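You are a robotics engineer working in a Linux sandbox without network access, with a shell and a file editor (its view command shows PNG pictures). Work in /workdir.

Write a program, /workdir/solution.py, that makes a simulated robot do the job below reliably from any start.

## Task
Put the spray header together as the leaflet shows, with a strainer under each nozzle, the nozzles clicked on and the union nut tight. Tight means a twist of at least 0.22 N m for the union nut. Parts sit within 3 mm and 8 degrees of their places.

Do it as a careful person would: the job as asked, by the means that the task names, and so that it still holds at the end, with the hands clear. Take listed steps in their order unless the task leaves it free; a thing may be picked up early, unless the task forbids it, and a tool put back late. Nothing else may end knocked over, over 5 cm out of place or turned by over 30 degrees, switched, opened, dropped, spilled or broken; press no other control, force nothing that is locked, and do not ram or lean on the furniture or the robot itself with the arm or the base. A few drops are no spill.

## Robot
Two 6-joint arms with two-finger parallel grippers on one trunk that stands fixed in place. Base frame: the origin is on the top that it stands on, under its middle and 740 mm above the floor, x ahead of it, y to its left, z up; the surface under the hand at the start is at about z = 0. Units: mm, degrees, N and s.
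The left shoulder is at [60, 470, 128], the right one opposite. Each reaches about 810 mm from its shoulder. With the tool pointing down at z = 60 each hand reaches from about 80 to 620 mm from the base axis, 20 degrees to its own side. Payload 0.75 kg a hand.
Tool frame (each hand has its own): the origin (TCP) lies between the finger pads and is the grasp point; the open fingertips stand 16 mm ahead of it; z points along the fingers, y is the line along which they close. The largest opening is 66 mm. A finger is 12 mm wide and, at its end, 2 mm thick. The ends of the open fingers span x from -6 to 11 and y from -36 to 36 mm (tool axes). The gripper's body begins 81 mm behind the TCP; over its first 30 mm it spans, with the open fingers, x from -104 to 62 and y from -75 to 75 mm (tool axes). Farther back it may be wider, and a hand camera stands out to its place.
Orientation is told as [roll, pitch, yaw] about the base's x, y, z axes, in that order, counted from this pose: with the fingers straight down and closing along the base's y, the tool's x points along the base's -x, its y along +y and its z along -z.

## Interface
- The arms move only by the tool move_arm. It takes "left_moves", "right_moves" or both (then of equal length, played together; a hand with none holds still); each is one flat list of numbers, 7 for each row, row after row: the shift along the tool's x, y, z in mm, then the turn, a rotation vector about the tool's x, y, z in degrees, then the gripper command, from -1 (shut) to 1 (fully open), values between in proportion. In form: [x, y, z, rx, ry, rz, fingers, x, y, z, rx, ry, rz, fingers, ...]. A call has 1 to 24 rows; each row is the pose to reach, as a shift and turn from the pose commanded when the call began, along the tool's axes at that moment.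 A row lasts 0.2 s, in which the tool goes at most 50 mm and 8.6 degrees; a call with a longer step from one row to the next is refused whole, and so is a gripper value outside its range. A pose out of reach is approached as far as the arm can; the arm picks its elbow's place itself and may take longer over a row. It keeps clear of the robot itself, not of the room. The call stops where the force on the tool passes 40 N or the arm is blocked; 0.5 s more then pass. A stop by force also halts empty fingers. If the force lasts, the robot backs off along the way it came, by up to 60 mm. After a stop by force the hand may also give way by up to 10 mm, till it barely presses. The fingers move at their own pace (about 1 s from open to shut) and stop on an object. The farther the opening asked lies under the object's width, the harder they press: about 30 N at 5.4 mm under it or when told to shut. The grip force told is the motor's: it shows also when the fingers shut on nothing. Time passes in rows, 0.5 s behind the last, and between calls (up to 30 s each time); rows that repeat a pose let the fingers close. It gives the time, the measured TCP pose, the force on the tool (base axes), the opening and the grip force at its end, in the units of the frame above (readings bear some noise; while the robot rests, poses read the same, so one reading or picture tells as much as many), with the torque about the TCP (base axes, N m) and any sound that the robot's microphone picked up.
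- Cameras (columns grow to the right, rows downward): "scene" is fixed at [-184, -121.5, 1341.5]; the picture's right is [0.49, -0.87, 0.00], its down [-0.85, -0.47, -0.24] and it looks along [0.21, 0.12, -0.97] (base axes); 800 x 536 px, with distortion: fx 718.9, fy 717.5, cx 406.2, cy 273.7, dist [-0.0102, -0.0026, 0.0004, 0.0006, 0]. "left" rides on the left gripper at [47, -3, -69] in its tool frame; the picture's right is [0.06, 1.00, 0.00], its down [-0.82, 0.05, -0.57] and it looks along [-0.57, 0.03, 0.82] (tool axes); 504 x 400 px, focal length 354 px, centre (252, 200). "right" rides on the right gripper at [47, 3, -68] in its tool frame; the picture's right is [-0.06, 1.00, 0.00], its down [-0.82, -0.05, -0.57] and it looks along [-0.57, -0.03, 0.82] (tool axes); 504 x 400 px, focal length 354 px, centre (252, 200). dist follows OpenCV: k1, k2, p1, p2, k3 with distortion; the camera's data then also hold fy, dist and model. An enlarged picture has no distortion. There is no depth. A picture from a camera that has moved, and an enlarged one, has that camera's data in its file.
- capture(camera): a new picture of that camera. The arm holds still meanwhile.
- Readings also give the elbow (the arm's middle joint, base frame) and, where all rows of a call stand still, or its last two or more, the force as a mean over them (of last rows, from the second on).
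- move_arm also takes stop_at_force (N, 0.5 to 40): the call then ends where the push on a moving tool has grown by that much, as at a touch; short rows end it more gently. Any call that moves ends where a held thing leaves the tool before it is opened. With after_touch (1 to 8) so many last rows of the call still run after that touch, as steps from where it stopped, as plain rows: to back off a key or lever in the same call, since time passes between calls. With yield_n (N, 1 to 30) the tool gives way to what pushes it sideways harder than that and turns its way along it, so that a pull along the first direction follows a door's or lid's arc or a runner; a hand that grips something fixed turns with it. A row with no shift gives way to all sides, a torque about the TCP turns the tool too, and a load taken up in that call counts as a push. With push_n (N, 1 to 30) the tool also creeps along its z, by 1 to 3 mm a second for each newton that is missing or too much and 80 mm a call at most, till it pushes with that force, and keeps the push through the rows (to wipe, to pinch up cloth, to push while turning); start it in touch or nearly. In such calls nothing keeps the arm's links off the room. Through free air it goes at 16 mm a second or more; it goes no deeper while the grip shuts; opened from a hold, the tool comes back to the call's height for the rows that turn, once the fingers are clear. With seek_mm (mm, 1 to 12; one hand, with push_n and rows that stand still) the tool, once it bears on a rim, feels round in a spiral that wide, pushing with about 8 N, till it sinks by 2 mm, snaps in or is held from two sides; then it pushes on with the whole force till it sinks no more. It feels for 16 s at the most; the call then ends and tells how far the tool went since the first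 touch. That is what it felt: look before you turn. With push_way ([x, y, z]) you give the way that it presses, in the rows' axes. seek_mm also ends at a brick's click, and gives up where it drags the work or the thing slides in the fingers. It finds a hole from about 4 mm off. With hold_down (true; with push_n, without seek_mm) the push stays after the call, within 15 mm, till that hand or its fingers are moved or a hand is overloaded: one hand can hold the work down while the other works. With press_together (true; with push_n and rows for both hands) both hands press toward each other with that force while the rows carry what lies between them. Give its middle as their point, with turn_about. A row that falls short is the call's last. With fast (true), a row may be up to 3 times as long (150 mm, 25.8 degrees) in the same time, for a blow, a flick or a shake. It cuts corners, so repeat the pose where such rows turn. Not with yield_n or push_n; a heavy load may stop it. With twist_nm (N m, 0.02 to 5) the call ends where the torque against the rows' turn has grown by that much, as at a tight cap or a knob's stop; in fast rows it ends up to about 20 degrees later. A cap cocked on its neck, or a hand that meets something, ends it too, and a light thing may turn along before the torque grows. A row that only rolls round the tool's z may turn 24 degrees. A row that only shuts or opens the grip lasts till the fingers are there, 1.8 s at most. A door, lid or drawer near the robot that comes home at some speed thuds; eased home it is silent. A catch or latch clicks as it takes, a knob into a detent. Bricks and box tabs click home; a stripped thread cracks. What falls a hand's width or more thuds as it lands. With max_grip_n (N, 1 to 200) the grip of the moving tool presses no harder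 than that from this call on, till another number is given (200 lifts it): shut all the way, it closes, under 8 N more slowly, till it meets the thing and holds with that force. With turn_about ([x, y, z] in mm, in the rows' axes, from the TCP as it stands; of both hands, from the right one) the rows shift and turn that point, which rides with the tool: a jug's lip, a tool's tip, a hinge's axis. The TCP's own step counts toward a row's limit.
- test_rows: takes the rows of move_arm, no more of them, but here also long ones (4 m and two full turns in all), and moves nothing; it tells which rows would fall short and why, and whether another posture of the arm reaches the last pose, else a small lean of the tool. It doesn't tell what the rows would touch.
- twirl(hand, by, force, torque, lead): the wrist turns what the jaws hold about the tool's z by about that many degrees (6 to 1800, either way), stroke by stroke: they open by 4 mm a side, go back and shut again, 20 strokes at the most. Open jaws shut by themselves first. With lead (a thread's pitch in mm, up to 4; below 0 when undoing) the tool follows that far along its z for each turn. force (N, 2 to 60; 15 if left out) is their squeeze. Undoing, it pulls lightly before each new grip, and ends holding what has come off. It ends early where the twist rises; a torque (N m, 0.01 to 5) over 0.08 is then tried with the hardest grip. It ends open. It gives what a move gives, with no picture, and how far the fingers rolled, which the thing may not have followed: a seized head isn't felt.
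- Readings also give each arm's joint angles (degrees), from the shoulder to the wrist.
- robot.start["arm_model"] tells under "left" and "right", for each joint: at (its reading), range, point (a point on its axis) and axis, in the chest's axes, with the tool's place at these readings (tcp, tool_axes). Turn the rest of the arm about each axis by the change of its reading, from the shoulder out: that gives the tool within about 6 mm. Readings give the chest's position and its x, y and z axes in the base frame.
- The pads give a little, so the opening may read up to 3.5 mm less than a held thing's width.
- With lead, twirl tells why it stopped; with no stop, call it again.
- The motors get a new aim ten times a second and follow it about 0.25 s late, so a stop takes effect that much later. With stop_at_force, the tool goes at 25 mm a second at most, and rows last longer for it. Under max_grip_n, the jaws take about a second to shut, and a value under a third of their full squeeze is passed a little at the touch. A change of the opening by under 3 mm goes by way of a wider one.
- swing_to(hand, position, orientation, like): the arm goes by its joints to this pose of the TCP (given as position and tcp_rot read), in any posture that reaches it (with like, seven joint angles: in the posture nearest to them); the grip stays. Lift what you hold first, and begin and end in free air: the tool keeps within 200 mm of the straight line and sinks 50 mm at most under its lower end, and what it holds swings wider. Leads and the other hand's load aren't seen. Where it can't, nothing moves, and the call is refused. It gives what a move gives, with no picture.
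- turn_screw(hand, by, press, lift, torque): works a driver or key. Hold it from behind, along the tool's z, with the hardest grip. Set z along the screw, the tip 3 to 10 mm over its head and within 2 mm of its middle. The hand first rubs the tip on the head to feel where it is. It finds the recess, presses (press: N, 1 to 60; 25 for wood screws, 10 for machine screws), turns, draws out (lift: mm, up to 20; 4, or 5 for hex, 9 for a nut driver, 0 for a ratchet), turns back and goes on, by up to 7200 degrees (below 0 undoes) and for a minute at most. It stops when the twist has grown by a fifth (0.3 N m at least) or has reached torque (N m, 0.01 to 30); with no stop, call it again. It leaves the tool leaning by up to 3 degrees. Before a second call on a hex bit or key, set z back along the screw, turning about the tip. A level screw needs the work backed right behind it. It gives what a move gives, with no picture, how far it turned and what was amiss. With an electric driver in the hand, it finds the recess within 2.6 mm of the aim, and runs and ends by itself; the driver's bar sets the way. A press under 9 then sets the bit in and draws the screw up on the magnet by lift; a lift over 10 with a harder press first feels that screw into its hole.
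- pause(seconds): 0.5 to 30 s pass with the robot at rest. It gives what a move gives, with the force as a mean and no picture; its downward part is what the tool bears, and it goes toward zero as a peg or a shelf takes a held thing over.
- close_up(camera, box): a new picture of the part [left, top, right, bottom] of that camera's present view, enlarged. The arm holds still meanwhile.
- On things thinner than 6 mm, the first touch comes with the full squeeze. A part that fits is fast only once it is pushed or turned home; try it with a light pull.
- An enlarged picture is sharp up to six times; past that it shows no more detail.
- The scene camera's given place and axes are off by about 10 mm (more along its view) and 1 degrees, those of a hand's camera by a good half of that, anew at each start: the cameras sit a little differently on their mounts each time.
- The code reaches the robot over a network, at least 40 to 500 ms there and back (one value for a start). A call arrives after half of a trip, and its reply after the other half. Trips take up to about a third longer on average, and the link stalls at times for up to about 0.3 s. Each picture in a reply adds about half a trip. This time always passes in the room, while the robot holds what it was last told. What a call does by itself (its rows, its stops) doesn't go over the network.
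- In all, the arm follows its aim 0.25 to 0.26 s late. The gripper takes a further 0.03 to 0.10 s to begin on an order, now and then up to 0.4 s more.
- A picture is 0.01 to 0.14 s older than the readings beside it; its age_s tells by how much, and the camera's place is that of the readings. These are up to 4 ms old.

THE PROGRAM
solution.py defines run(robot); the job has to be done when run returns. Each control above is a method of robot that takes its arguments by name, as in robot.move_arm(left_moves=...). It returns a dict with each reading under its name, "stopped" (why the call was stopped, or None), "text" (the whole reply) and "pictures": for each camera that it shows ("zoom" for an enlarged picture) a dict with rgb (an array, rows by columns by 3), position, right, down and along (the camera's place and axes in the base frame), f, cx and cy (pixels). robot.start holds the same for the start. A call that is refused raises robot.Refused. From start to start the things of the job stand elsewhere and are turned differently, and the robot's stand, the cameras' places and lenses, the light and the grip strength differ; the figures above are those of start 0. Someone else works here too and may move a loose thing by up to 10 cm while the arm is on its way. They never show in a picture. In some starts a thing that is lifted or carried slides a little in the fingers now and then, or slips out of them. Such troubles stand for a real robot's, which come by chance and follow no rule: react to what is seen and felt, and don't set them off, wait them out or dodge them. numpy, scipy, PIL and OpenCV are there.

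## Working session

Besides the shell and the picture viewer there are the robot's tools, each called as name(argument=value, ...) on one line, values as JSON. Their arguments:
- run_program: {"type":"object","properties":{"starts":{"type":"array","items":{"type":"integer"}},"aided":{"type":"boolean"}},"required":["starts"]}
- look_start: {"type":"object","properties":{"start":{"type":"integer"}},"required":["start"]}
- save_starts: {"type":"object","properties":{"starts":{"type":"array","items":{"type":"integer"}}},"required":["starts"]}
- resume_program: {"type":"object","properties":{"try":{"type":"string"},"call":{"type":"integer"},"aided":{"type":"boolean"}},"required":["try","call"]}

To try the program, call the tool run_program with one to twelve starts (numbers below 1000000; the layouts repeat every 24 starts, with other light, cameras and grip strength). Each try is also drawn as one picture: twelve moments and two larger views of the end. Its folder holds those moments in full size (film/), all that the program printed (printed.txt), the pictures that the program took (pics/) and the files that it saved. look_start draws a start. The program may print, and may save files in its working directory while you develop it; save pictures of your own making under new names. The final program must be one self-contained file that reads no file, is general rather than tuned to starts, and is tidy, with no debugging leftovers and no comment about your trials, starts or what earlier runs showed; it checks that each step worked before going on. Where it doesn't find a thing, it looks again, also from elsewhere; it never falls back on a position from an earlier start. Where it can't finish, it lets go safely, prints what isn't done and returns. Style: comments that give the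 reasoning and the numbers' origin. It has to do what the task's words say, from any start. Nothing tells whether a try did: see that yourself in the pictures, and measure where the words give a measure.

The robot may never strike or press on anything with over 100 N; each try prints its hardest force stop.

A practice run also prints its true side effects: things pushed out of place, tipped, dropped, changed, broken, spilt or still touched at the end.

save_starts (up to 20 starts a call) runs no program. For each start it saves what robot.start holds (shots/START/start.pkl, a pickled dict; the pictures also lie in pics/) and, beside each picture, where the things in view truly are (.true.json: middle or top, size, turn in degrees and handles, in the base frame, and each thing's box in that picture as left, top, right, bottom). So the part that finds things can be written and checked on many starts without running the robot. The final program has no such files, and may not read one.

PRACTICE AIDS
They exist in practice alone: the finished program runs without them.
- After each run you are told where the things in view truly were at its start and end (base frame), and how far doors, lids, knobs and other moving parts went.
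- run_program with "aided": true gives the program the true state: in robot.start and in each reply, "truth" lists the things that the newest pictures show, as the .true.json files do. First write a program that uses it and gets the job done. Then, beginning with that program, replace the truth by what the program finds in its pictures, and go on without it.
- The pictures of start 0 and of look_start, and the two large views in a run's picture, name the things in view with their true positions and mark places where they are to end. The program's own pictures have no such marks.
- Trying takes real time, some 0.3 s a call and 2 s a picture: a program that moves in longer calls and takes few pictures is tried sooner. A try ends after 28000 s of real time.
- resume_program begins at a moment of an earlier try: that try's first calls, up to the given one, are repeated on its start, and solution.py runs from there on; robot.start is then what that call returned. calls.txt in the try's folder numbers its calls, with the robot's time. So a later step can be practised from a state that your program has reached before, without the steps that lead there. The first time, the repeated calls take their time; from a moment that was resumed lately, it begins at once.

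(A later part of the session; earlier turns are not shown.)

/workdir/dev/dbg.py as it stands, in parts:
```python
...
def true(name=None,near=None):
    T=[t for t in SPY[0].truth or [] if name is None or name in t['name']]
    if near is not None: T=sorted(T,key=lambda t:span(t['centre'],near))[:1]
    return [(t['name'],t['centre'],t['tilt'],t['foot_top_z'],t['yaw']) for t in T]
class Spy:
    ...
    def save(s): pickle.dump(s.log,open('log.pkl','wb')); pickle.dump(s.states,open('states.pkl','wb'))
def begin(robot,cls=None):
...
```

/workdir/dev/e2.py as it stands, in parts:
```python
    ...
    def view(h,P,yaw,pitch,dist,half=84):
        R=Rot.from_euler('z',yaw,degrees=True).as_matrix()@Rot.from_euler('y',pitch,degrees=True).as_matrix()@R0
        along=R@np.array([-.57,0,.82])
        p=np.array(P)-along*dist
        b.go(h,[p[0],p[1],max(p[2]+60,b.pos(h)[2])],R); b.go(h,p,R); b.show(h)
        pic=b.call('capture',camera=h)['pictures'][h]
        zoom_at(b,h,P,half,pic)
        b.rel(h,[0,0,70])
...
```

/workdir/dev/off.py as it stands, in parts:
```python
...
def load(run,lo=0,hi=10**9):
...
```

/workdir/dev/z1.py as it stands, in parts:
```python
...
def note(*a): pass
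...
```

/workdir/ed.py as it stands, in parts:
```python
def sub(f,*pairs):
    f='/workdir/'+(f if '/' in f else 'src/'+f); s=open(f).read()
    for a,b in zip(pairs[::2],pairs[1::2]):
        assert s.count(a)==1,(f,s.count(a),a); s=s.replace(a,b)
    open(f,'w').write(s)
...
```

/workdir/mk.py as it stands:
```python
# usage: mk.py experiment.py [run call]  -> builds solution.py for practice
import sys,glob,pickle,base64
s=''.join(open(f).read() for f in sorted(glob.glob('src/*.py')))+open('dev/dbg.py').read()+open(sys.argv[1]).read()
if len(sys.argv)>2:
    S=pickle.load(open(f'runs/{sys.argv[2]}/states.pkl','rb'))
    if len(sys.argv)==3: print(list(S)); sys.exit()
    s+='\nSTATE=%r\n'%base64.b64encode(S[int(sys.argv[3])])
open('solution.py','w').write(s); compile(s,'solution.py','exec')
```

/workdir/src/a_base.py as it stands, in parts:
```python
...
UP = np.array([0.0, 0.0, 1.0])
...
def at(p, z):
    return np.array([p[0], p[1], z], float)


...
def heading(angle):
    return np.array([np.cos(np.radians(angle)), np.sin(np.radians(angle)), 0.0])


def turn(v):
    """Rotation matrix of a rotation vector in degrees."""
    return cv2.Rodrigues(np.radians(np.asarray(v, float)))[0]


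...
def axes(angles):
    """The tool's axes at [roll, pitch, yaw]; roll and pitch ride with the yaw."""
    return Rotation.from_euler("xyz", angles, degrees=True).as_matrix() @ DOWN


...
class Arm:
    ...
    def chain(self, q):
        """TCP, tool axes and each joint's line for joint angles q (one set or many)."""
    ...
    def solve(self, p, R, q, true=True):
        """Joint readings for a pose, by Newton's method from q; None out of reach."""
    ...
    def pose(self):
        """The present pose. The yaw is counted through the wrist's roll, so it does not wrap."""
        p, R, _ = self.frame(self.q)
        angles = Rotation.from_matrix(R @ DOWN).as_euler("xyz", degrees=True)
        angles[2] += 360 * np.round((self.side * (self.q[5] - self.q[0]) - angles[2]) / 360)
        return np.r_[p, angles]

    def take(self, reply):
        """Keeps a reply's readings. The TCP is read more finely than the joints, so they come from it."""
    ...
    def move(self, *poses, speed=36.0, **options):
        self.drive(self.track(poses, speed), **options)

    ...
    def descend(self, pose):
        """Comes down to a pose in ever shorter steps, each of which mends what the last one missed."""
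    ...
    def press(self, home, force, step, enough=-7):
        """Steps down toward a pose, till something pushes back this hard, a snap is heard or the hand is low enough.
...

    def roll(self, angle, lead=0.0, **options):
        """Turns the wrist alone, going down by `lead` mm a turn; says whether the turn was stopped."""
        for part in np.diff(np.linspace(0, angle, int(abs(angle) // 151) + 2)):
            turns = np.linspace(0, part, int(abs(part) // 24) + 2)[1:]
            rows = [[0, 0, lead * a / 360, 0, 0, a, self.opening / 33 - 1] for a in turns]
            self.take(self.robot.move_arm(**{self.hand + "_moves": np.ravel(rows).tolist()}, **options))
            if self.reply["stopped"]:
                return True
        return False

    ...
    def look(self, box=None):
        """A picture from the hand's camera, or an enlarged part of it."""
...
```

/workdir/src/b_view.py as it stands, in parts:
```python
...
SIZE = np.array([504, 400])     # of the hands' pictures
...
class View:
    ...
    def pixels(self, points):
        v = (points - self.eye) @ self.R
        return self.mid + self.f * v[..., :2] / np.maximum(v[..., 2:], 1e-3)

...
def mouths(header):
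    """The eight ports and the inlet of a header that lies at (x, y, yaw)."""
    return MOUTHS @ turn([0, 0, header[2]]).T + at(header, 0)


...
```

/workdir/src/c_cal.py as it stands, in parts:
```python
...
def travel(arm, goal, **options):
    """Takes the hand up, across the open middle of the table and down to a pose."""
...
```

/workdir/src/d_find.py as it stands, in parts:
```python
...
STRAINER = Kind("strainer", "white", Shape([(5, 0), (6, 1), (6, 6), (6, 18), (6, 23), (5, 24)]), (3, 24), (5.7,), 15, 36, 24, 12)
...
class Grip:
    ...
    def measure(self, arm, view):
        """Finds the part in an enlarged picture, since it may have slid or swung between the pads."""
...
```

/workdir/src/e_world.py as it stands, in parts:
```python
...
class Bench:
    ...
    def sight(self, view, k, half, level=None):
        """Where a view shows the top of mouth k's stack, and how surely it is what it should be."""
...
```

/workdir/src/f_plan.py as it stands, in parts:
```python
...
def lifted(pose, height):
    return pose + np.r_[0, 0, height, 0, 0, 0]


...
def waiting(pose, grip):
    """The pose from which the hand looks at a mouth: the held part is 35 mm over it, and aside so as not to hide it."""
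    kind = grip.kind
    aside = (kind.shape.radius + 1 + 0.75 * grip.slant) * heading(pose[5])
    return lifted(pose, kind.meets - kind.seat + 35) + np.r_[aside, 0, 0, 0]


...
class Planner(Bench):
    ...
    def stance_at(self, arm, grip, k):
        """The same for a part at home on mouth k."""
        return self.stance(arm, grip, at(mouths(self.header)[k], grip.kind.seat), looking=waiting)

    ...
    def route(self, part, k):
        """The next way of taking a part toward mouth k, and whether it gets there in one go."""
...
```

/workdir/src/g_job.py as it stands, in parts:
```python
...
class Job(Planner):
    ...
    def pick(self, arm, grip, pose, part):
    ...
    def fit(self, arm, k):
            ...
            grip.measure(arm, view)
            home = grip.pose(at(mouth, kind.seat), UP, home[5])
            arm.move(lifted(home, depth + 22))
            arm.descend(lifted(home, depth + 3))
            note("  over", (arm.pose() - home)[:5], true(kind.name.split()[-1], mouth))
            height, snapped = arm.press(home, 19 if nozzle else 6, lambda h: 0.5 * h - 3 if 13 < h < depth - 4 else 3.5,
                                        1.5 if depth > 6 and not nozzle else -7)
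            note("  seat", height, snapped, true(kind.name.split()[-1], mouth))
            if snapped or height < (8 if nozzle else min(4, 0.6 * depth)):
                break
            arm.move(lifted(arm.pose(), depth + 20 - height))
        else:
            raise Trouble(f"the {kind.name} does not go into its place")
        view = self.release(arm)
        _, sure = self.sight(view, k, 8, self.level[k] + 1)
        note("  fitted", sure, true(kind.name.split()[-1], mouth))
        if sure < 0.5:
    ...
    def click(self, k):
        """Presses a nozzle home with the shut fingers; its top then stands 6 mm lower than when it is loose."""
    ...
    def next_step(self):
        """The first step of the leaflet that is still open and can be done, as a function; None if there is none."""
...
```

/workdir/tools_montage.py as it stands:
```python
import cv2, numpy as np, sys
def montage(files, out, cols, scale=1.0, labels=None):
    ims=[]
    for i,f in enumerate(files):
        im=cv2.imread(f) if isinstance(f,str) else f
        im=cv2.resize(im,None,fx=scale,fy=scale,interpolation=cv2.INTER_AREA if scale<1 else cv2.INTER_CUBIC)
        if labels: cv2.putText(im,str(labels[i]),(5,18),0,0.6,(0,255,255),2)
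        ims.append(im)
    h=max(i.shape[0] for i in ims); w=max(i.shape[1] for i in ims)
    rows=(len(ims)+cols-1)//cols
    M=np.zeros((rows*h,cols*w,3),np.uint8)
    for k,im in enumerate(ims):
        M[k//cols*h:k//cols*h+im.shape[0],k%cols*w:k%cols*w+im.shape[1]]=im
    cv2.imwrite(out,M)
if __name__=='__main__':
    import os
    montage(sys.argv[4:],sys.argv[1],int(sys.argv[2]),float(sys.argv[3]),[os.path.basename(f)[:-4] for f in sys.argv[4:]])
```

View /workdir/tmp/m.png

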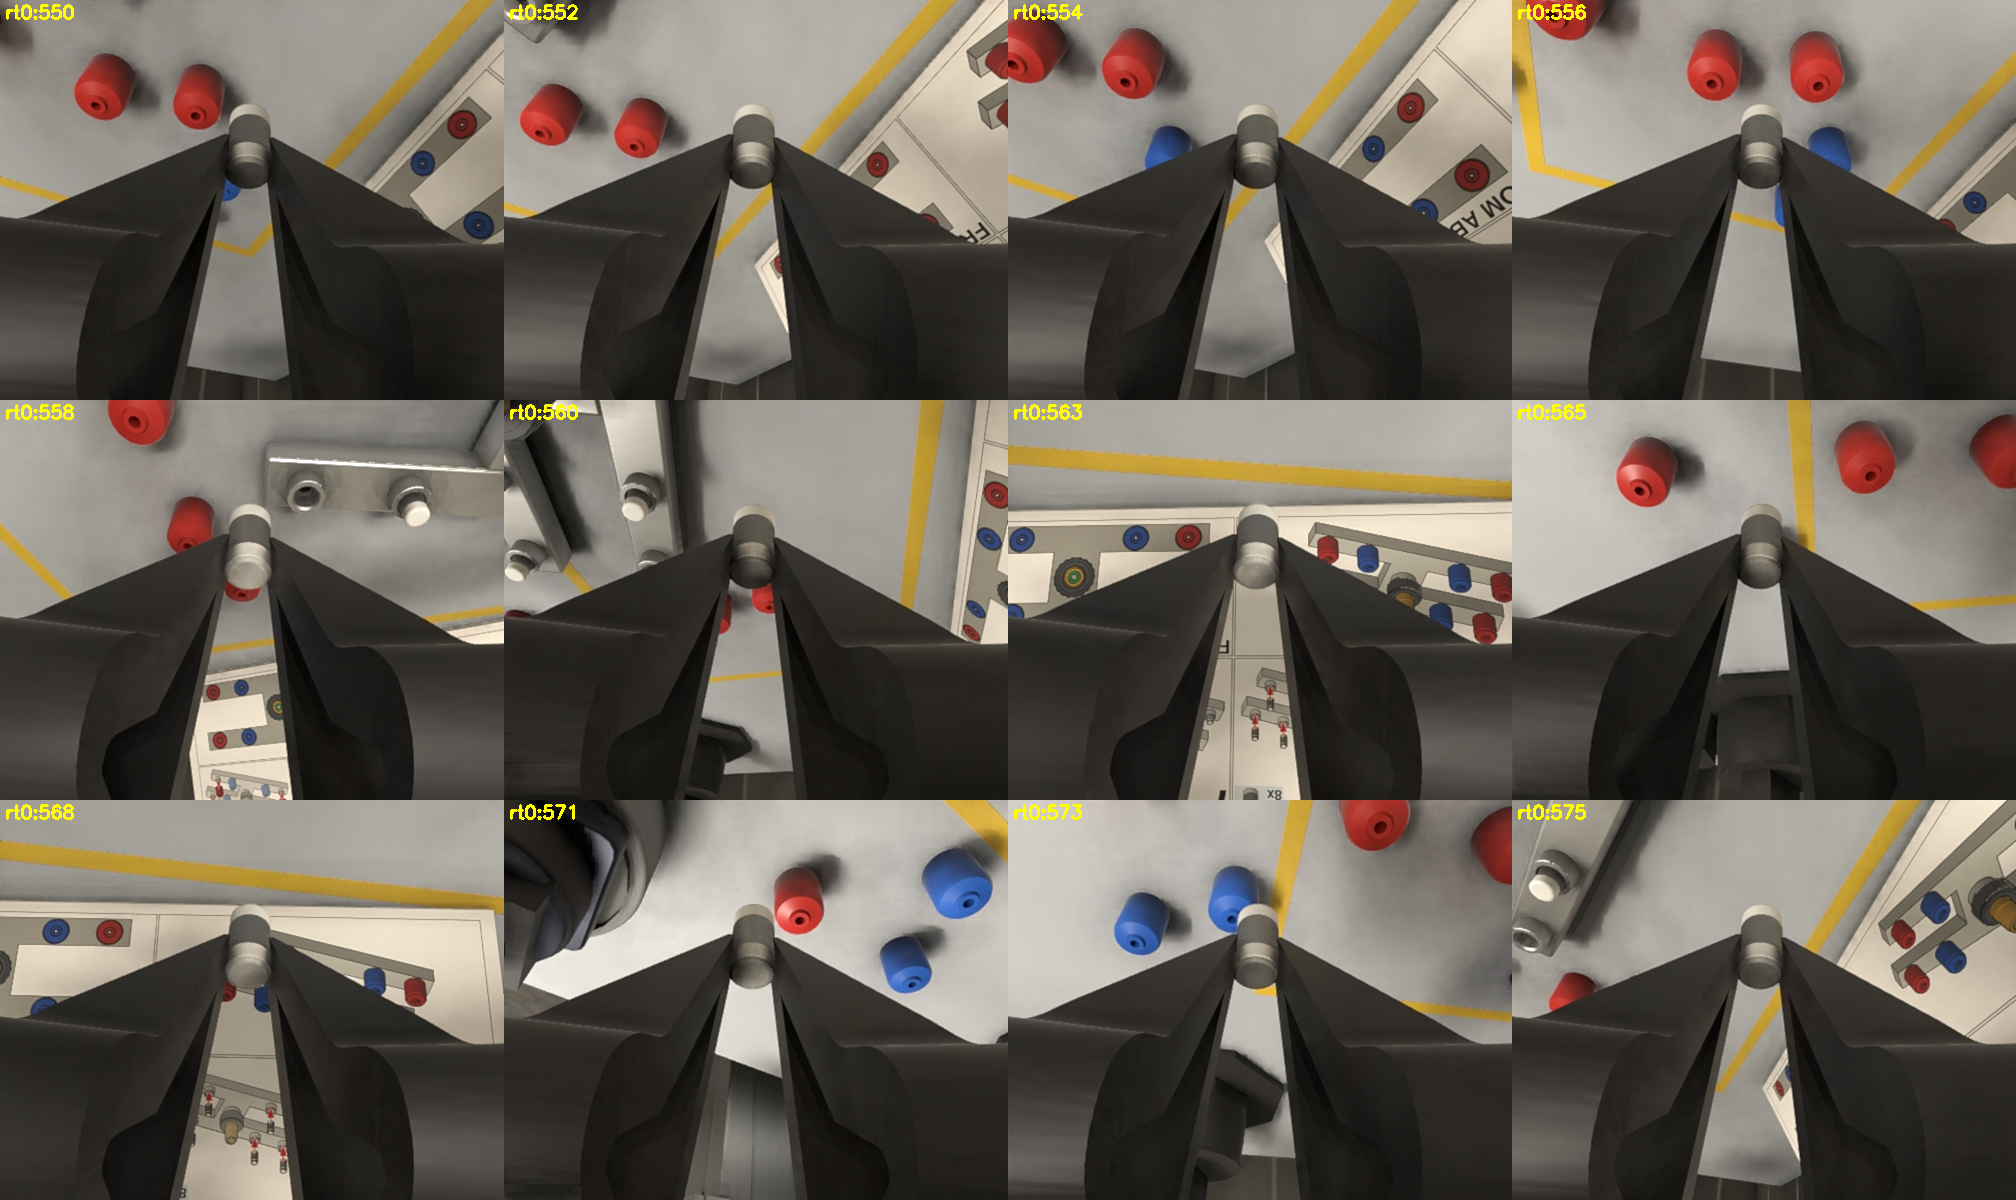

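```bash
cd /workdir && ls shots | tr '\n' ' '; ls shots/4; python3 - <<'E'
import glob,cv2,sys
sys.path.insert(0,'.')
from tools_montage import montage
import pickle
I=[];N=[]
for k in (0,4,5,8,13,17):
    try: s=pickle.load(open(f'shots/{k}/start.pkl','rb'))
    except Exception as e: print(k,e); continue
    I.append(s['pictures']['scene']['rgb'][:,:,::-1].copy()); N.append(str(k))
montage(I,'tmp/m2.png',3,.83,N)
E
```

```text
0 1 10 11 12 13 14 15 16 17 18 19 2 20 21 22 23 3 4 5 6 7 8 9 pics
start.pkl
```

View /workdir/tmp/m2.png

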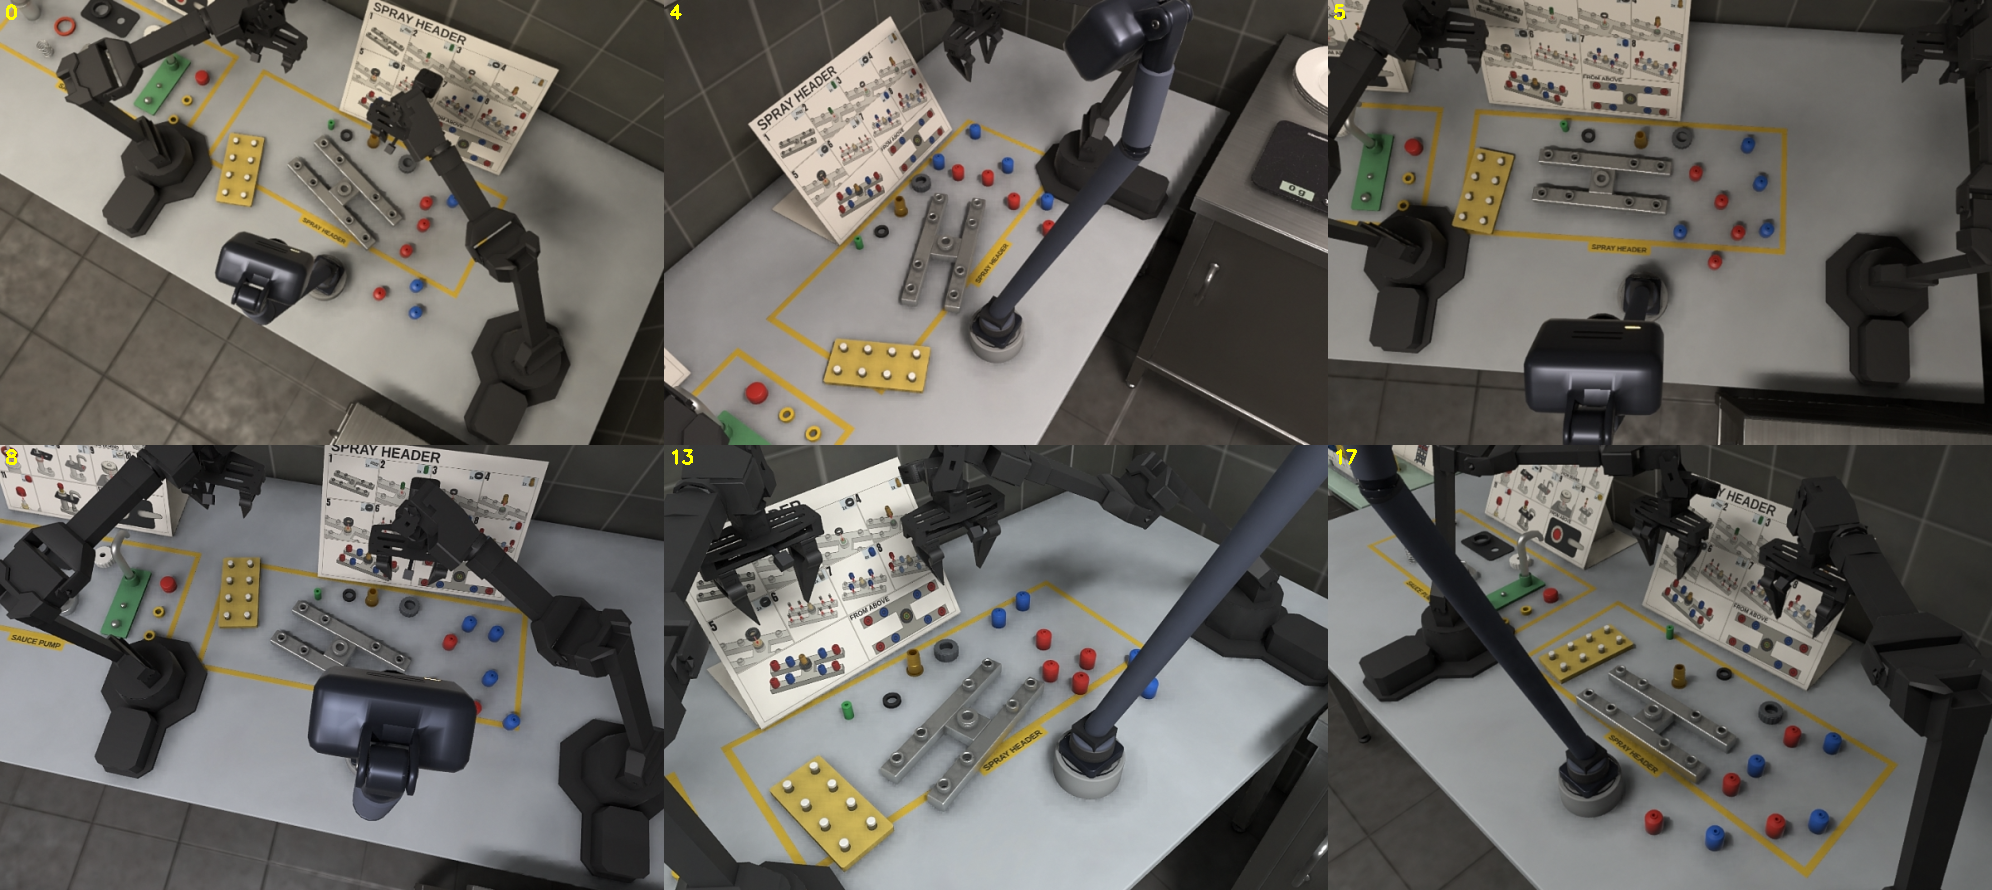

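```bash
cd /workdir && cat ed.py && python3 - <<'E'
from ed import *
sub('src/a_base.py','''    def roll(self, angle''','''    def seek(self):
        """Feels round for the hole that the held part has just missed."""
        down = -axes(self.pose()[3:])[2]
        self.take(self.robot.move_arm(**{self.hand + "_moves": [0, 0, 0, 0, 0, 0, -1]}, push_n=5, seek_mm=3, push_way=down.tolist()))
        note("  seek", self.reply["text"][:400], self.reply["stopped"])

    def roll(self, angle''')
sub('src/g_job.py','''            if snapped or height < (8''','''            if not snapped and height > 8:
                arm.seek()
                height = arm.pose()[2] - home[2]
                note("  sought", arm.pose() - home, true(kind.name.split()[-1], mouth))
            if snapped or height < (8''')
E
cat > dev/q2.py <<'E'
def run(robot):
    r,b=begin(robot,Job)
    try:
        b.level[8]=4; b.fast.add(8)
        b.next_step()()
    except Exception: traceback.print_exc()
    finally: r.save()
E
python3 mk.py dev/q2.py 028_start0; python3 mk.py dev/q2.py 028_start0 474
```

```text
def sub(f,*pairs):
    f='/workdir/'+(f if '/' in f else 'src/'+f); s=open(f).read()
    for a,b in zip(pairs[::2],pairs[1::2]):
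        assert s.count(a)==1,(f,s.count(a),a); s=s.replace(a,b)
    open(f,'w').write(s)
def between(f,a,b,new):
    f='/workdir/'+(f if '/' in f else 'src/'+f); s=open(f).read(); i=s.index(a); j=s.index(b,i) if b else len(s)
    open(f,'w').write(s[:i]+new+s[j:])
[69, 95, 121, 145, 202, 226, 249, 274, 342, 387, 408, 474]
```

resume_program(try="028_start0", call=474, aided=true)

```text
start 0: the program ran to its end; ended at 723 s after 20 calls; force stops 0; side effects: none; picture: runs/029_start0/film.png
truly, at the start (base frame, mm): spray header middle [203.0, 62.0, 20.0], turned -108.0 degrees; jet strainer middle [61.0, 302.0, 16.0], turned 111.0 degrees; jet strainer middle [103.0, 318.0, 16.0], turned 111.0 degrees; jet strainer middle [144.0, 333.0, 16.0], turned 111.0 degrees; jet strainer middle [185.0, 349.0, 16.0], turned 111.0 degrees; jet strainer middle [77.0, 261.0, 16.0], turned 111.0 degrees; jet strainer middle [118.0, 277.0, 16.0], turned 111.0 degrees; jet strainer middle [159.0, 292.0, 16.0], turned 111.0 degrees; jet strainer middle [200.0, 308.0, 16.0], turned 111.0 degrees; flow restrictor middle [337.0, 173.0, 14.0], turned 127.0 degrees; sealing washer middle [336.0, 129.0, 4.0], turned 87.0 degrees; hose tail middle [352.0, 63.0, 22.0], turned 94.0 degrees; red nozzle middle [148.0, -133.0, 17.0], turned 99.0 degrees; blue nozzle middle [88.0, -191.0, 17.0], turned 85.0 degrees; blue nozzle middle [33.0, -217.0, 17.0], turned 105.0 degrees; red nozzle middle [223.0, -139.0, 17.0], turned 76.0 degrees
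truly, at the end (base frame, mm): spray header middle [203.0, 62.0, 20.0], turned -108.0 degrees; jet strainer middle [144.0, 16.0, 36.0], turned 136.0 degrees; jet strainer middle [183.0, 133.0, 36.0], turned 117.0 degrees; jet strainer middle [200.0, 187.0, 36.0], turned 90.0 degrees; jet strainer middle [206.0, -64.0, 36.0], turned 124.0 degrees; jet strainer middle [126.0, -38.0, 36.0], turned 150.0 degrees; hose tail middle [203.0, 62.0, 70.0], turned -163.0 degrees; red nozzle middle [148.0, -133.0, 17.0], turned 99.0 degrees; blue nozzle middle [88.0, -191.0, 17.0], turned 85.0 degrees; blue nozzle middle [33.0, -217.0, 17.0], turned 105.0 degrees; red nozzle middle [223.0, -139.0, 17.0], turned 76.0 degrees; red nozzle middle [30.0, -126.0, 17.0], turned 102.0 degrees; blue nozzle middle [310.0, -230.0, 17.0], turned 74.0 degrees; blue nozzle middle [312.0, -173.0, 17.0], turned 67.0 degrees; red nozzle middle [274.0, -120.0, 17.0], turned 90.0 degrees; union nut middle [203.0, 62.0, 53.0], turned 36.0 degrees
[477 703] pick strainer left -12 [ 79.5  259.07  19.     0.   -12.   -84.69] 0.84 [-4.75  6.76  0.  ]
[482 709]   grip 10.3 [-0.21  0.16 -0.31 -0.01 -0.34]
[485 714] fit 0 0 [207.1  -65.51  38.69   0.   -12.   -74.63] 0.82 [ 0.07 -1.19  0.  ]
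[486 714]   held [ 2.96  0.   14.39] -12 0.73 [0.72 0.72 0.73 0.72 0.72] [ 0.    0.07 -1.37 -0.07]
[489 718]   over [-0.3   1.02 10.14 -0.04  0.18] [('jet strainer', [206.0, -64.0, 44.0], 1, [32.0, 56.0], 123.0)]
[490 719]   press [-0.78  0.63  4.17] 2.3 False
[491 720]   press [-0.53  0.7   2.16] 9.6 False
[491 720]   seat 2.16 False [('jet strainer', [206.0, -64.0, 36.0], 1, [24.0, 48.0], 123.0)]
[494 723]   fitted 0.85 [('jet strainer', [206.0, -64.0, 36.0], 0, [24.0, 48.0], 124.0)]
```

```bash
cd /workdir && cat > dev/q2.py <<'E'
def run(robot):
    r,b=begin(robot,Job)
    try:
        part=[p for p in b.parts if p.kind is STRAINER][0]; k=0
        (arm,grip,pose),_=b.route(part,k); b.pick(arm,grip,pose,part)
        for d,a in ((0,0),(1.8,0),(1.8,90),(1.8,180),(1.8,270),(3,45),(3,135),(3,225),(3,315)):
            home=b.stance_at(arm,grip,k)[0]; travel(arm,waiting(home,grip)); view=arm.look(); mouth,sure=b.sight(view,k,8); grip.measure(arm,view)
            mouth=mouth+[0,1,0]+d*heading(a+home[5])
            home=grip.pose(at(mouth,24),UP,home[5]); arm.move(lifted(home,34)); arm.descend(lifted(home,15))
            h,_=arm.press(home,4,lambda h:2.5,1.5); note('TRY',d,a,h,true('strainer',mouth))
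            if h>8:
                t=r.t; arm.seek(); note('  after',r.t-t,arm.pose()-home,arm.push,true('strainer',mouth))
            arm.move(lifted(arm.pose(),30))
    except Exception: traceback.print_exc()
    finally: r.save()
E
sed -i 's/^            note("  press".*//' src/a_base.py && python3 - <<'E'
s=open('src/a_base.py').read().replace('self.reply["text"]\n\n        return self.pose()[2] - home','self.reply["text"]\n        return self.pose()[2] - home').replace('self.reply["text"][:400], ','')
open('src/a_base.py','w').write(s)
E
python3 mk.py dev/q2.py 028_start0 474
```

```text
(no output)
```

resume_program(try="028_start0", call=474, aided=true)

```text
start 0: the program ran to its end; ended at 935 s after 179 calls; force stops 0; side effects: jet strainer is still touched; picture: runs/030_start0/film.png
truly, at the start (base frame, mm): spray header middle [203.0, 62.0, 20.0], turned -108.0 degrees; jet strainer middle [61.0, 302.0, 16.0], turned 111.0 degrees; jet strainer middle [103.0, 318.0, 16.0], turned 111.0 degrees; jet strainer middle [144.0, 333.0, 16.0], turned 111.0 degrees; jet strainer middle [185.0, 349.0, 16.0], turned 111.0 degrees; jet strainer middle [77.0, 261.0, 16.0], turned 111.0 degrees; jet strainer middle [118.0, 277.0, 16.0], turned 111.0 degrees; jet strainer middle [159.0, 292.0, 16.0], turned 111.0 degrees; jet strainer middle [200.0, 308.0, 16.0], turned 111.0 degrees; flow restrictor middle [337.0, 173.0, 14.0], turned 127.0 degrees; sealing washer middle [336.0, 129.0, 4.0], turned 87.0 degrees; hose tail middle [352.0, 63.0, 22.0], turned 94.0 degrees; red nozzle middle [148.0, -133.0, 17.0], turned 99.0 degrees; blue nozzle middle [88.0, -191.0, 17.0], turned 85.0 degrees; blue nozzle middle [33.0, -217.0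, 17.0], turned 105.0 degrees; red nozzle middle [223.0, -139.0, 17.0], turned 76.0 degrees
truly, at the end (base frame, mm): spray header middle [203.0, 62.0, 20.0], turned -109.0 degrees; jet strainer middle [143.0, 16.0, 36.0], turned 135.0 degrees; jet strainer middle [183.0, 134.0, 36.0], turned 117.0 degrees; jet strainer middle [200.0, 187.0, 36.0], turned 90.0 degrees; jet strainer middle [206.0, -67.0, 80.0], turned 117.0 degrees; jet strainer middle [126.0, -37.0, 36.0], turned 149.0 degrees; hose tail middle [203.0, 62.0, 70.0], turned -163.0 degrees; red nozzle middle [148.0, -133.0, 17.0], turned 99.0 degrees; blue nozzle middle [88.0, -191.0, 17.0], turned 85.0 degrees; blue nozzle middle [33.0, -217.0, 17.0], turned 105.0 degrees; red nozzle middle [223.0, -139.0, 17.0], turned 76.0 degrees; red nozzle middle [30.0, -126.0, 17.0], turned 102.0 degrees; blue nozzle middle [310.0, -230.0, 17.0], turned 74.0 degrees; blue nozzle middle [312.0, -173.0, 17.0], turned 67.0 degrees; red nozzle middle [274.0, -120.0, 17.0], turned 90.0 degrees; union nut middle [203.0, 62.0, 53.0], turned 36.0 degrees
)]
[518 765]   seek stopped in row 1 (left hand): it sank and bears again, or is held from two sides; the commanded pose is now the measured one
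[518 765]   after 7.8 [-3.48  1.43  5.36  0.1  -0.75  0.36] 1.9 [('jet strainer', [205.0, -63.0, 39.0], 1, [27.0, 51.0], 117.0)]
[522 767]   held [-0.16  0.12 10.09] -12.81 0.81 [0.81 0.81 0.81 0.81 0.81] [-0.05 -0.01  0.02  0.11]
[554 805] TRY 1.8 180 5.08 [('jet strainer', [206.0, -63.0, 39.0], 0, [27.0, 51.0], 117.0)]
[558 807]   held [-0.23  0.11 10.12] -12.7 0.8 [0.8 0.8 0.8 0.8 0.8] [-0.08 -0.   -0.03  0.89]
[563 814] TRY 1.8 270 12.65 [('jet strainer', [206.0, -65.0, 46.0], 2, [34.0, 59.0], 116.0)]
[564 819]   seek stopped in row 1 (left hand): it sank and bears again, or is held from two sides; the commanded pose is now the measured one
[564 819]   after 5.3 [ 1.53 -0.62  5.54  0.02 -1.05  0.72] 1.7 [('jet strainer', [206.0, -64.0, 40.0], 4, [27.0, 52.0], 117.0)]
[568 821]   held [-0.46  0.11 10.09] -11.81 0.75 [0.75 0.75 0.74 0.75 0.75] [ 0.7   0.   -0.58 -4.56]
[577 833] TRY 3 45 13.93 [('jet strainer', [210.0, -66.0, 48.0], 0, [36.0, 60.0], 116.0)]
[578 841]   seek stopped in row 1 (left hand): it sank and bears again, or is held from two sides; the commanded pose is now the measured one
[578 841]   after 7.8 [-3.82  1.47  5.98  0.17 -1.06 -0.07] 0.8 [('jet strainer', [206.0, -64.0, 40.0], 1, [28.0, 52.0], 116.0)]
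[582 843]   held [1.04 0.11 9.51] -16.37 0.78 [0.78 0.78 0.78 0.78 0.78] [-0.02 -0.    0.01  0.17]
[590 853] TRY 3 135 13.61 [('jet strainer', [208.0, -61.0, 48.0], 0, [36.0, 60.0], 116.0)]
[591 863]   seek stopped in row 1 (left hand): it sank and bears again, or is held from two sides; the commanded pose is now the measured one
[591 863]   after 9.9 [-2.04 -1.7   6.02 -0.23 -1.84 -0.83] 4.0 [('jet strainer', [206.0, -63.0, 40.0], 3, [28.0, 53.0], 116.0)]
[595 865]   held [0.99 0.11 9.52] -16.21 0.82 [0.82 0.82 0.82 0.82 0.82] [-0.3  -0.    0.07  1.73]
[620 895] TRY 3 225 5.74 [('jet strainer', [205.0, -63.0, 40.0], 4, [27.0, 52.0], 117.0)]
[624 898]   held [0.41 0.11 9.62] -14.48 0.77 [0.77 0.77 0.77 0.77 0.77] [-0.81 -0.01  0.42  4.18]
[651 930] TRY 3 315 14.3 [('jet strainer', [204.0, -66.0, 48.0], 1, [36.0, 60.0], 117.0)]
[652 934]   seek stopped in row 1 (left hand): it sank and bears again, or is held from two sides; the commanded pose is now the measured one
[652 934]   after 3.7 [ 0.42  2.19  5.49  0.13  0.19 -0.29] 1.7 [('jet strainer', [205.0, -64.0, 39.0], 0, [27.0, 51.0], 116.0)]
```

```bash
cd /workdir && head -c 1500 runs/030_start0/printed.txt; python3 - <<'E'
import pickle,numpy as np
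L=pickle.load(open('runs/030_start0/log.pkl','rb'))
for nm,k,o in L[1:]:
    if 523<=o['n']<=545 and 'time' in o: print(o['n'],np.round(k['left_moves'][-7:],2),o['left_position'],o['left_wrist_force'],o['stopped'])
E
```

```text
[477 703] pick strainer left -12 [ 79.5  259.07  19.     0.   -12.   -84.69] 0.82 [-4.87  6.4   0.  ]
[483 710]   grip 10.9 [-0.73  4.28 -3.39  0.14  0.65]
[487 716]   held [-1.96  0.   12.24] -12 0.8 [0.8  0.79 0.8  0.8  0.8 ] [ 1.42  0.16 -1.89  0.81]
[491 721] TRY 0 0 12.96 [('jet strainer', [207.0, -65.0, 47.0], 0, [35.0, 59.0], 116.0)]
[492 727]   seek stopped in row 1 (left hand): it sank and bears again, or is held from two sides; the commanded pose is now the measured one
[492 727]   after 6.0 [-0.42  0.54  5.07 -0.11 -0.41 -0.52] 2.0 [('jet strainer', [206.0, -64.0, 39.0], 0, [27.0, 51.0], 116.0)]
[496 729]   held [-0.71  0.16 10.32] -11.19 0.78 [0.78 0.78 0.78 0.78 0.78] [-0.05 -0.04  0.05  0.18]
[504 739] TRY 1.8 0 13.56 [('jet strainer', [207.0, -66.0, 47.0], 0, [35.0, 59.0], 117.0)]
[505 745]   seek stopped in row 1 (left hand): it sank and bears again, or is held from two sides; the commanded pose is now the measured one
[505 745]   after 5.6 [-1.31  0.75  5.06 -0.23 -0.97 -0.1 ] 2.4 [('jet strainer', [206.0, -64.0, 39.0], 2, [27.0, 52.0], 117.0)]
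[509 747]   held [-0.79  0.12 10.36] -11.01 0.78 [0.78 0.78 0.78 0.78 0.78] [ 0.31  0.   -0.29 -1.8 ]
[517 757] TRY 1.8 90 14.14 [('jet strainer', [209.0, -66.0, 48.0], 0, [36.0, 60.0], 117.0)]
[518 765]   seek stopped in row 1 (left hand): it sank and bears again, or is held from two sides; the commanded pose is now the measured one
[518 765]   after 7.8 [-3.48  1.43  5.36  0.1  -0.75  0.36] 1.9 [('jet strainer', [205523 [ 6.81  0.63 20.61 -0.12  0.86 -0.09 -1.  ] [206.6, -59.5, 87.8] [0.8, -2.0, 3.2] None
524 [ 2.28  0.14  7.11  0.17  0.45  0.07 -1.  ] [206.9, -58.8, 81.0] [0.6, -1.2, 3.1] None
525 [ 1.42  0.68  5.29 -0.19  0.1   0.2  -1.  ] [208.0, -58.8, 76.5] [0.3, -1.0, 3.5] None
526 [ 1.42 -1.97  4.2   0.23  0.07  0.11 -1.  ] [207.5, -57.4, 69.8] [0.3, -2.3, 3.4] None
527 [ 0.49 -0.87  3.61 -0.15 -0.01  0.28 -1.  ] [207.7, -57.1, 65.7] [0.5, 2.0, 1.4] None
528 [ 0.31 -0.83  3.83  0.2  -0.19 -0.09 -1.  ] [207.5, -58.5, 62.5] [0.4, -0.7, 3.4] None
529 [ 0.76  0.52  2.37 -0.17  0.03 -0.45 -1.  ] [207.2, -58.5, 59.7] [1.6, -5.7, 3.6] None
530 [ 1.21  0.27  2.39 -0.01  0.23  0.47 -1.  ] [207.1, -58.6, 59.6] [0.0, -2.1, 4.1] None
531 [-0.48  1.04  0.12 -0.04 -0.16 -0.05 -1.  ] [207.0, -58.7, 59.4] [1.2, -3.2, 3.6] None
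532 [ 0.59  1.26  0.17 -0.06  0.07 -0.09 -1.  ] [207.1, -58.8, 59.0] [0.3, -3.4, 3.5] None
533 [ 0.23  0.19  0.39 -0.04  0.05  0.02 -1.  ] [207.0, -58.9, 58.4] [0.8, -4.9, 4.1] None
534 [ 0.4   0.1   0.58 -0.03  0.09  0.02 -1.  ] [206.9, -58.9, 58.1] [0.1, -3.7, 3.4] None
535 [ 0.24  0.12  0.29 -0.03  0.05  0.02 -1.  ] [206.9, -58.8, 57.4] [0.9, -4.4, 3.6] None
536 [ 0.57  0.08  0.69 -0.03  0.11  0.02 -1.  ] [206.7, -58.7, 56.8] [-1.2, 0.8, 1.1] None
537 [ 0.56  0.11  0.58  0.17  0.1  -0.17 -1.  ] [206.6, -58.7, 56.6] [-1.5, -0.7, 2.8] None
538 [ 0.22  0.53  0.21  0.04  0.04 -0.66 -1.  ] [206.7, -58.7, 56.3] [0.3, -4.1, 1.5] None
539 [ 0.13  0.43  0.3   0.06  0.03  0.37 -1.  ] [206.8, -58.9, 56.1] [0.4, -4.6, 3.6] None
540 [ 0.07  0.4   0.19  0.02  0.02  0.01 -1.  ] [206.9, -58.9, 55.8] [0.3, -6.9, 3.9] None
541 [ 0.23  0.29  0.3  -0.    0.05 -0.03 -1.  ] [206.8, -58.7, 55.5] [0.4, -6.7, 3.7] None
542 [ 0.4   0.32  0.34  0.    0.07 -0.04 -1.  ] [206.8, -58.7, 55.2] [1.4, -6.3, 3.8] None
543 [ 0.22  0.7   0.28 -0.2   0.05 -0.23 -1.  ] [206.8, -58.7, 54.7] [1.5, -7.1, 3.6] None
544 [ 0.37  0.15  0.49 -0.05  0.08 -0.1  -1.  ] [207.0, -58.7, 54.1] [0.2, -7.7, 2.9] None
545 [ 0.79  0.08  0.44 -0.03  0.12  0.17 -1.  ] [207.0, -58.6, 53.9] [-1.0, 2.0, 0.9] None
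```

```bash
cd /workdir && export OMP_NUM_THREADS=1 OPENBLAS_NUM_THREADS=1; cat > dev/t1.py <<'E'
exec(open('/workdir/dev/off.py').read())
run,lo,hi,h=sys.argv[1],int(sys.argv[2]),int(sys.argv[3]),sys.argv[4]
arms,V,L=load(run,10**6); a=arms[h]; last=None
for nm,k,o in L[1:]:
    if lo<=o['n']<=hi and 'time' in o:
        a.take(o); p=a.pose()
        if last is not None and h+'_moves' in k:
            r=np.array(k[h+'_moves'][-7:]); P,R,_=a.chain(q0); qq=a.solve(P+R@r[:3],R@turn(r[3:6]),q0,False)
            print(o['n'],len(k[h+'_moves'])//7,'asked',R@r[:3],'went',(p-last)[:3],'dq asked',qq-q0,'went',a.q-q0,o[h+'_wrist_force'],p[:3].round(1))
        last,q0=p,a.q
E
python3 dev/t1.py 030_start0 475 483 left; python3 dev/t1.py 029_start0 484 491 left; grep -h "  grip" runs/028_start*/printed.txt | sed 's/.*grip [0-9.]* //' | tr -d '[]' | python3 -c "
import sys,numpy as np; a=np.loadtxt(sys.stdin); print(len(a),np.percentile(a[:,2],[0,5,50,95,100]),np.percentile(np.hypot(a[:,0],a[:,1]),[50,90,100]))"; grep -h "  over" runs/028_start*/printed.txt | sed 's/.*over \[//;s/\].*//' | python3 -c "
import sys,numpy as np; a=np.loadtxt(sys.stdin); print(len(a),np.sort(a[:,2]).round(0),np.percentile(np.hypot(a[:,0],a[:,1]),[50,90,100]))"
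```

```text
478 3 asked [ -5.85  -0.69 -19.72] went [ -5.17  -0.4  -19.89] dq asked [ 1.74  3.76  1.9  -0.18 -4.58  1.9 ] went [ 1.54  3.74  1.93 -0.16 -4.63  1.6 ] [-0.2, -1.3, 3.8] [ 75.2 266.2  43.4]
479 3 asked [ -0.15   0.54 -11.89] went [ -0.2    0.19 -10.99] dq asked [ 0.19  2.01  1.46 -0.34 -3.37  0.29] went [ 0.08  1.76  1.44 -0.06 -3.3  -0.  ] [-0.6, -1.1, 4.1] [ 75.  266.3  32.4]
480 3 asked [-0.53  0.06 -7.13] went [-0.48  0.01 -8.64] dq asked [ 0.12  1.43  0.74 -0.02 -2.02  0.31] went [ 0.27  1.78  0.85 -0.24 -2.41  0.69] [-1.2, -0.7, 4.1] [ 74.5 266.4  23.8]
481 3 asked [ 0.77 -3.09 -3.2 ] went [ 0.52 -3.3  -3.2 ] dq asked [-0.32  1.14  0.05  0.19 -1.56 -0.46] went [-0.22  1.2  -0.    0.22 -1.51 -0.46] [-0.7, -1.2, 3.2] [ 75.1 263.1  20.6]
482 3 asked [-0.98  6.19 -4.64] went [-1.05  6.16 -4.77] dq asked [ 0.3   0.19  0.87 -0.23 -0.01  0.56] went [ 0.38  0.31  0.79 -0.33  0.01  0.63] [1.7, -3.2, 1.4] [ 74.  269.2  15.8]
483 1 asked [0. 0. 0.] went [-0.12  0.53 -0.21] dq asked [0. 0. 0. 0. 0. 0.] went [ 0.05 -0.01  0.04 -0.04  0.07  0.18] [-0.8, 0.5, 0.6] [ 73.9 269.7  15.6]
487 1 asked [ 2.94 -7.7  -6.5 ] went [  1.55  -4.96 -10.15] dq asked [-0.05  1.14 -0.57 -0.12 -1.9  -0.29] went [-0.02  1.2  -0.04  0.02 -1.68 -0.58] [-2.5, 10.1, 0.2] [206.1 -65.3  64.4]
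488 3 asked [  0.23   2.88 -13.62] went [ 0.79 -0.55 -8.68] dq asked [-0.08  0.41  1.89 -0.09 -1.89  0.36] went [-0.    0.44  0.95 -0.17 -1.59  0.39] [1.3, -2.7, 3.6] [206.9 -65.8  55.8]
489 3 asked [-0.12 -0.42 -5.75] went [-0.05 -0.17 -8.27] dq asked [-0.05  0.29  0.63  0.22 -1.07  0.02] went [-0.02  0.34  1.06  0.09 -1.59  0.08] [0.5, -3.1, 1.4] [206.9 -66.   47.5]
490 3 asked [ 0.01 -0.02 -7.67] went [-0.48 -0.39 -5.97] dq asked [ 0.05  0.41  0.8  -0.18 -1.28 -0.13] went [ 0.07  0.48  0.32 -0.05 -0.7   0.21] [-0.4, 1.4, 3.7] [206.4 -66.4  41.5]
491 3 asked [ 0.56 -0.08 -5.01] went [ 0.26  0.06 -2.01] dq asked [-0.08  0.28  0.5   0.06 -0.89 -0.35] went [ 0.01 -0.03  0.47 -0.11 -0.65  0.08] [-1.0, 1.3, 11.0] [206.7 -66.3  39.5]
68 [-4.3    -2.599  -0.98    0.3595  1.08  ] [0.86198774 1.88445102 3.12694739]
94 [ 6.  7.  8. 11. 12. 12. 12. 13. 13. 13. 13. 13. 14. 14. 14. 14. 14. 14.
 14. 14. 14. 14. 14. 14. 14. 15. 15. 15. 15. 15. 15. 15. 15. 15. 15. 15.
 15. 15. 15. 15. 15. 15. 15. 15. 15. 15. 15. 15. 16. 16. 16. 16. 16. 16.
 16. 16. 16. 16. 16. 16. 16. 16. 16. 16. 16. 18. 18. 18. 19. 24. 25. 25.
 25. 26. 26. 26. 26. 26. 26. 26. 27. 27. 27. 27. 27. 27. 27. 28. 28. 28.
 28. 50. 51. 51.] [0.69858019 1.54800156 3.47332694]
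```

```bash
cd /workdir && cat > dev/nz.py <<'E'
import pickle,numpy as np,sys
for run in sys.argv[1:]:
    L=pickle.load(open(f'runs/{run}/log.pkl','rb')); S={}
    for nm,k,o in L[1:]:
        for t in o.get('truth') or []:
            if 'nozzle' in t['name'] and 22<t['foot_top_z'][0]<27 and 39<t['centre'][2]<45:
                key=[q for q in S if np.hypot(q[0]-t['centre'][0],q[1]-t['centre'][1])<12]; key=key[0] if key else tuple(t['centre'][:2])
                v=(t['tilt'],*t['foot_top_z']); s=S.setdefault(key,[])
                if not s or s[-1][1]!=v: s.append((o['n'],v))
    print(run)
    for k,s in S.items(): print('  ',k,' '.join('%d:%d/%d-%d'%(n,*v) for n,v in s[:4]+s[4:][-6:]))
E
python3 dev/nz.py 028_start8 028_start5 028_start4 | cut -c1-220; grep -A8 -E "^\[(48[89]|49.|50.|51.|52.|53.|54[0-2]) " runs/028_start8/printed.txt | grep -E "press|seat|over|fit" | head -32 | cut -c1-150
```

```text
028_start8
   (184.0, 175.0) 509:1/24-57 510:0/24-57
   (263.0, 147.0) 536:0/25-58
   (223.0, 29.0) 593:7/25-62 594:7/23-61 595:6/23-60 675:6/24-60 680:5/24-60 817:1/24-58
   (203.0, 228.0) 622:0/25-58
   (282.0, 199.0) 648:3/26-60 649:3/24-58 668:2/24-58
   (203.0, -23.0) 713:0/26-60 714:1/24-58
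   (194.0, 168.0) 778:0/24-57
   (247.0, 27.0) 778:5/24-60
   (170.0, 274.0) 810:0/25-58
   (164.0, 218.0) 810:0/24-57
   (235.0, 85.0) 810:5/24-60 811:10/23-62 849:9/23-62
   (254.0, 264.0) 810:2/24-58
   (244.0, 211.0) 817:0/25-58
028_start5
   (198.0, 167.0) 467:0/26-59 468:0/24-57
   (277.0, 39.0) 590:0/26-59 592:0/24-57
   (284.0, 219.0) 642:2/25-59 643:1/24-58
   (190.0, -13.0) 668:0/26-59 669:0/24-57
028_start4
   (130.0, -72.0) 380:1/25-59 381:1/24-57
   (256.0, -154.0) 408:0/26-60 409:0/24-57
   (109.0, -21.0) 472:0/25-59 473:0/24-57
   (199.0, -239.0) 528:1/24-57
[497 863] fit 5 0 [188.76 174.15  34.48   0.     0.   -66.51] 0.89 [-0.68  0.12  0.  ]
[502 869]   over [-0.09  0.97 25.42 -0.18 -0.1 ] [('blue nozzle', [184.0, 177.0, 66.0], 0, [49.0, 82.0], 128.0)]
[503 870]   press [ 0.01 -0.57 20.16] 0.5 False
[504 872]   press [-0.74  0.61 14.25] 0.0 False
[505 873]   press [ 0.07 -1.09  9.6 ] -1.6 False
[506 874]   press [ 0.19 -0.99  6.39] 2.9 False
[507 876]   press [-0.08 -0.46  3.98] 8.2 False
[508 877]   press [ 0.07 -0.52  2.55] 6.7 False
[509 878]   press [-0.12 -0.49 -0.47] 9.4 True
[509 878]   seat -0.47 True [('blue nozzle', [184.0, 175.0, 41.0], 1, [24.0, 57.0], 134.0)]
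[512 881]   fitted 0.81 [('blue nozzle', [184.0, 175.0, 41.0], 0, [24.0, 57.0], 134.0)]
[525 908] fit 4 0 [267.45 144.34  34.33   0.    22.   236.34] 0.95 [ 0.51 -0.39  0.  ]
[528 912]   over [-0.53 -2.11 27.19  0.39 -0.97] [('blue nozzle', [264.0, 144.0, 66.0], 1, [50.0, 83.0], -121.0)]
[529 913]   press [-0.46 -1.07 26.13] 0.4 False
[530 914]   press [-1.07 -2.06 17.52] -0.3 False
[531 916]   press [-0.18  1.63 12.68] 6.8 False
[532 917]   press [-1.1   0.62  6.54] 7.7 False
[533 918]   press [-1.2   0.53  6.44] 6.3 False
[534 920]   press [-1.17  0.82  5.79] 8.5 False
[535 921]   press [-1.07  0.82  5.45] 8.0 False
[536 922]   press [-1.38  0.71  1.67] 4.9 True
[536 922]   seat 1.67 True [('blue nozzle', [263.0, 147.0, 41.0], 0, [25.0, 58.0], -119.0)]
[539 925]   fitted 0.92 [('blue nozzle', [263.0, 147.0, 41.0], 0, [25.0, 58.0], -119.0)]
[552 949] fit 3 0 [146.42  57.19  35.4    0.     0.    -9.31] 0.94 [-0.33  0.22  0.  ]
[557 956]   over [ 0.16  0.5  27.56  0.2   0.  ] [('blue nozzle', [184.0, 175.0, 41.0], 0, [24.0, 57.0], 134.0)]
[558 957]   press [ 0.07  0.1  22.87] 1.2 False
[559 958]   press [-0.2   0.86 20.03] -0.6 False
[560 960]   press [ 0.08  0.66 16.21] 0.5 False
[561 961]   press [ 0.61 -0.2   9.7 ] 2.1 False
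```

```bash
cd /workdir && cat > dev/q2.py <<'E'
def zoom(arm,view,p,r):
    uv=view.pixels(p); half=max(r*view.f/np.linalg.norm(p-view.eye),34)*np.array([1.26,1])
    return arm.look(np.clip([uv-half,uv+half],0,SIZE).astype(int).ravel().tolist())
def run(robot):
    r,b=begin(robot,Job)
    try:
        arm=b.arms[1]; p=at(mouths(b.header)[2],40)
        zoom(arm,arm.look(),p,28); note(true('nozzle',p))
        b.click(2); note(true('nozzle',p))
        for a in b.arms:
            if a.pose()[2]<120: zoom(a,a.look(),p,28)
        note(true('nozzle',p))
    except Exception: traceback.print_exc()
    finally: r.save()
E
python3 mk.py dev/q2.py 028_start8; grep -E "^\[(57[1-9]|58.|59.) " runs/028_start8/printed.txt | cut -c1-150
```

```text
[69, 98, 122, 143, 165, 216, 250, 274, 297, 345, 370, 404, 426, 461, 484, 512, 539, 569, 598, 625, 652, 684, 717, 742, 837, 853]
[571 975] pick blue nozzle right 0 [ 122.3  -267.23   12.      0.      0.     72.98] 0.84 [-0.47  0.99  0.  ]
[578 984]   grip 26.2 [ 0.44  1.74 -1.26 -0.05 -0.86]
[580 988] fit 2 0 [224.25  29.94  34.71   0.     0.   131.65] 0.81 [ 0.81 -0.93  0.  ]
[581 988]   held [ 1.96 -0.   10.71] 0 0.65 [0.63 0.63 0.65 0.63 0.34] [-1.61  0.03  0.28 -1.31]
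[583 992]   over [-1.68 -3.04 27.68  0.41  0.18] [('blue nozzle', [221.0, 25.0, 68.0], 0, [52.0, 85.0], 167.0)]
[584 993]   press [-0.02  1.52 20.25] -0.1 False
[585 995]   press [-0.83 -1.37 12.74] 3.0 False
[586 996]   press [-0.25  0.46 11.8 ] 7.2 False
[587 997]   press [-0.71  1.83  7.85] 7.0 False
[588 998]   press [-0.64  1.37  5.11] 6.9 False
[589 1000]   press [-0.1   0.63  3.75] 7.6 False
[590 1001]   press [-0.1   0.63  3.75] 7.3 False
[591 1002]   press [0.03 0.62 3.67] 10.5 False
[592 1004]   press [0.02 0.52 3.57] 9.9 False
[593 1005]   press [ 0.99 -0.17  2.07] 10.0 False
[594 1006]   press [0.92 0.19 0.54] 11.2 False
[595 1007]   press [0.86 0.46 0.15] 14.8 True
[595 1007]   seat 0.15 True [('blue nozzle', [223.0, 29.0, 42.0], 6, [23.0, 60.0], 157.0)]
[598 1010]   fitted 0.81 [('blue nozzle', [223.0, 29.0, 42.0], 6, [23.0, 60.0], 157.0)]
```

```bash
cd /workdir && python3 mk.py dev/q2.py 028_start8 598
```

```text
(no output)
```

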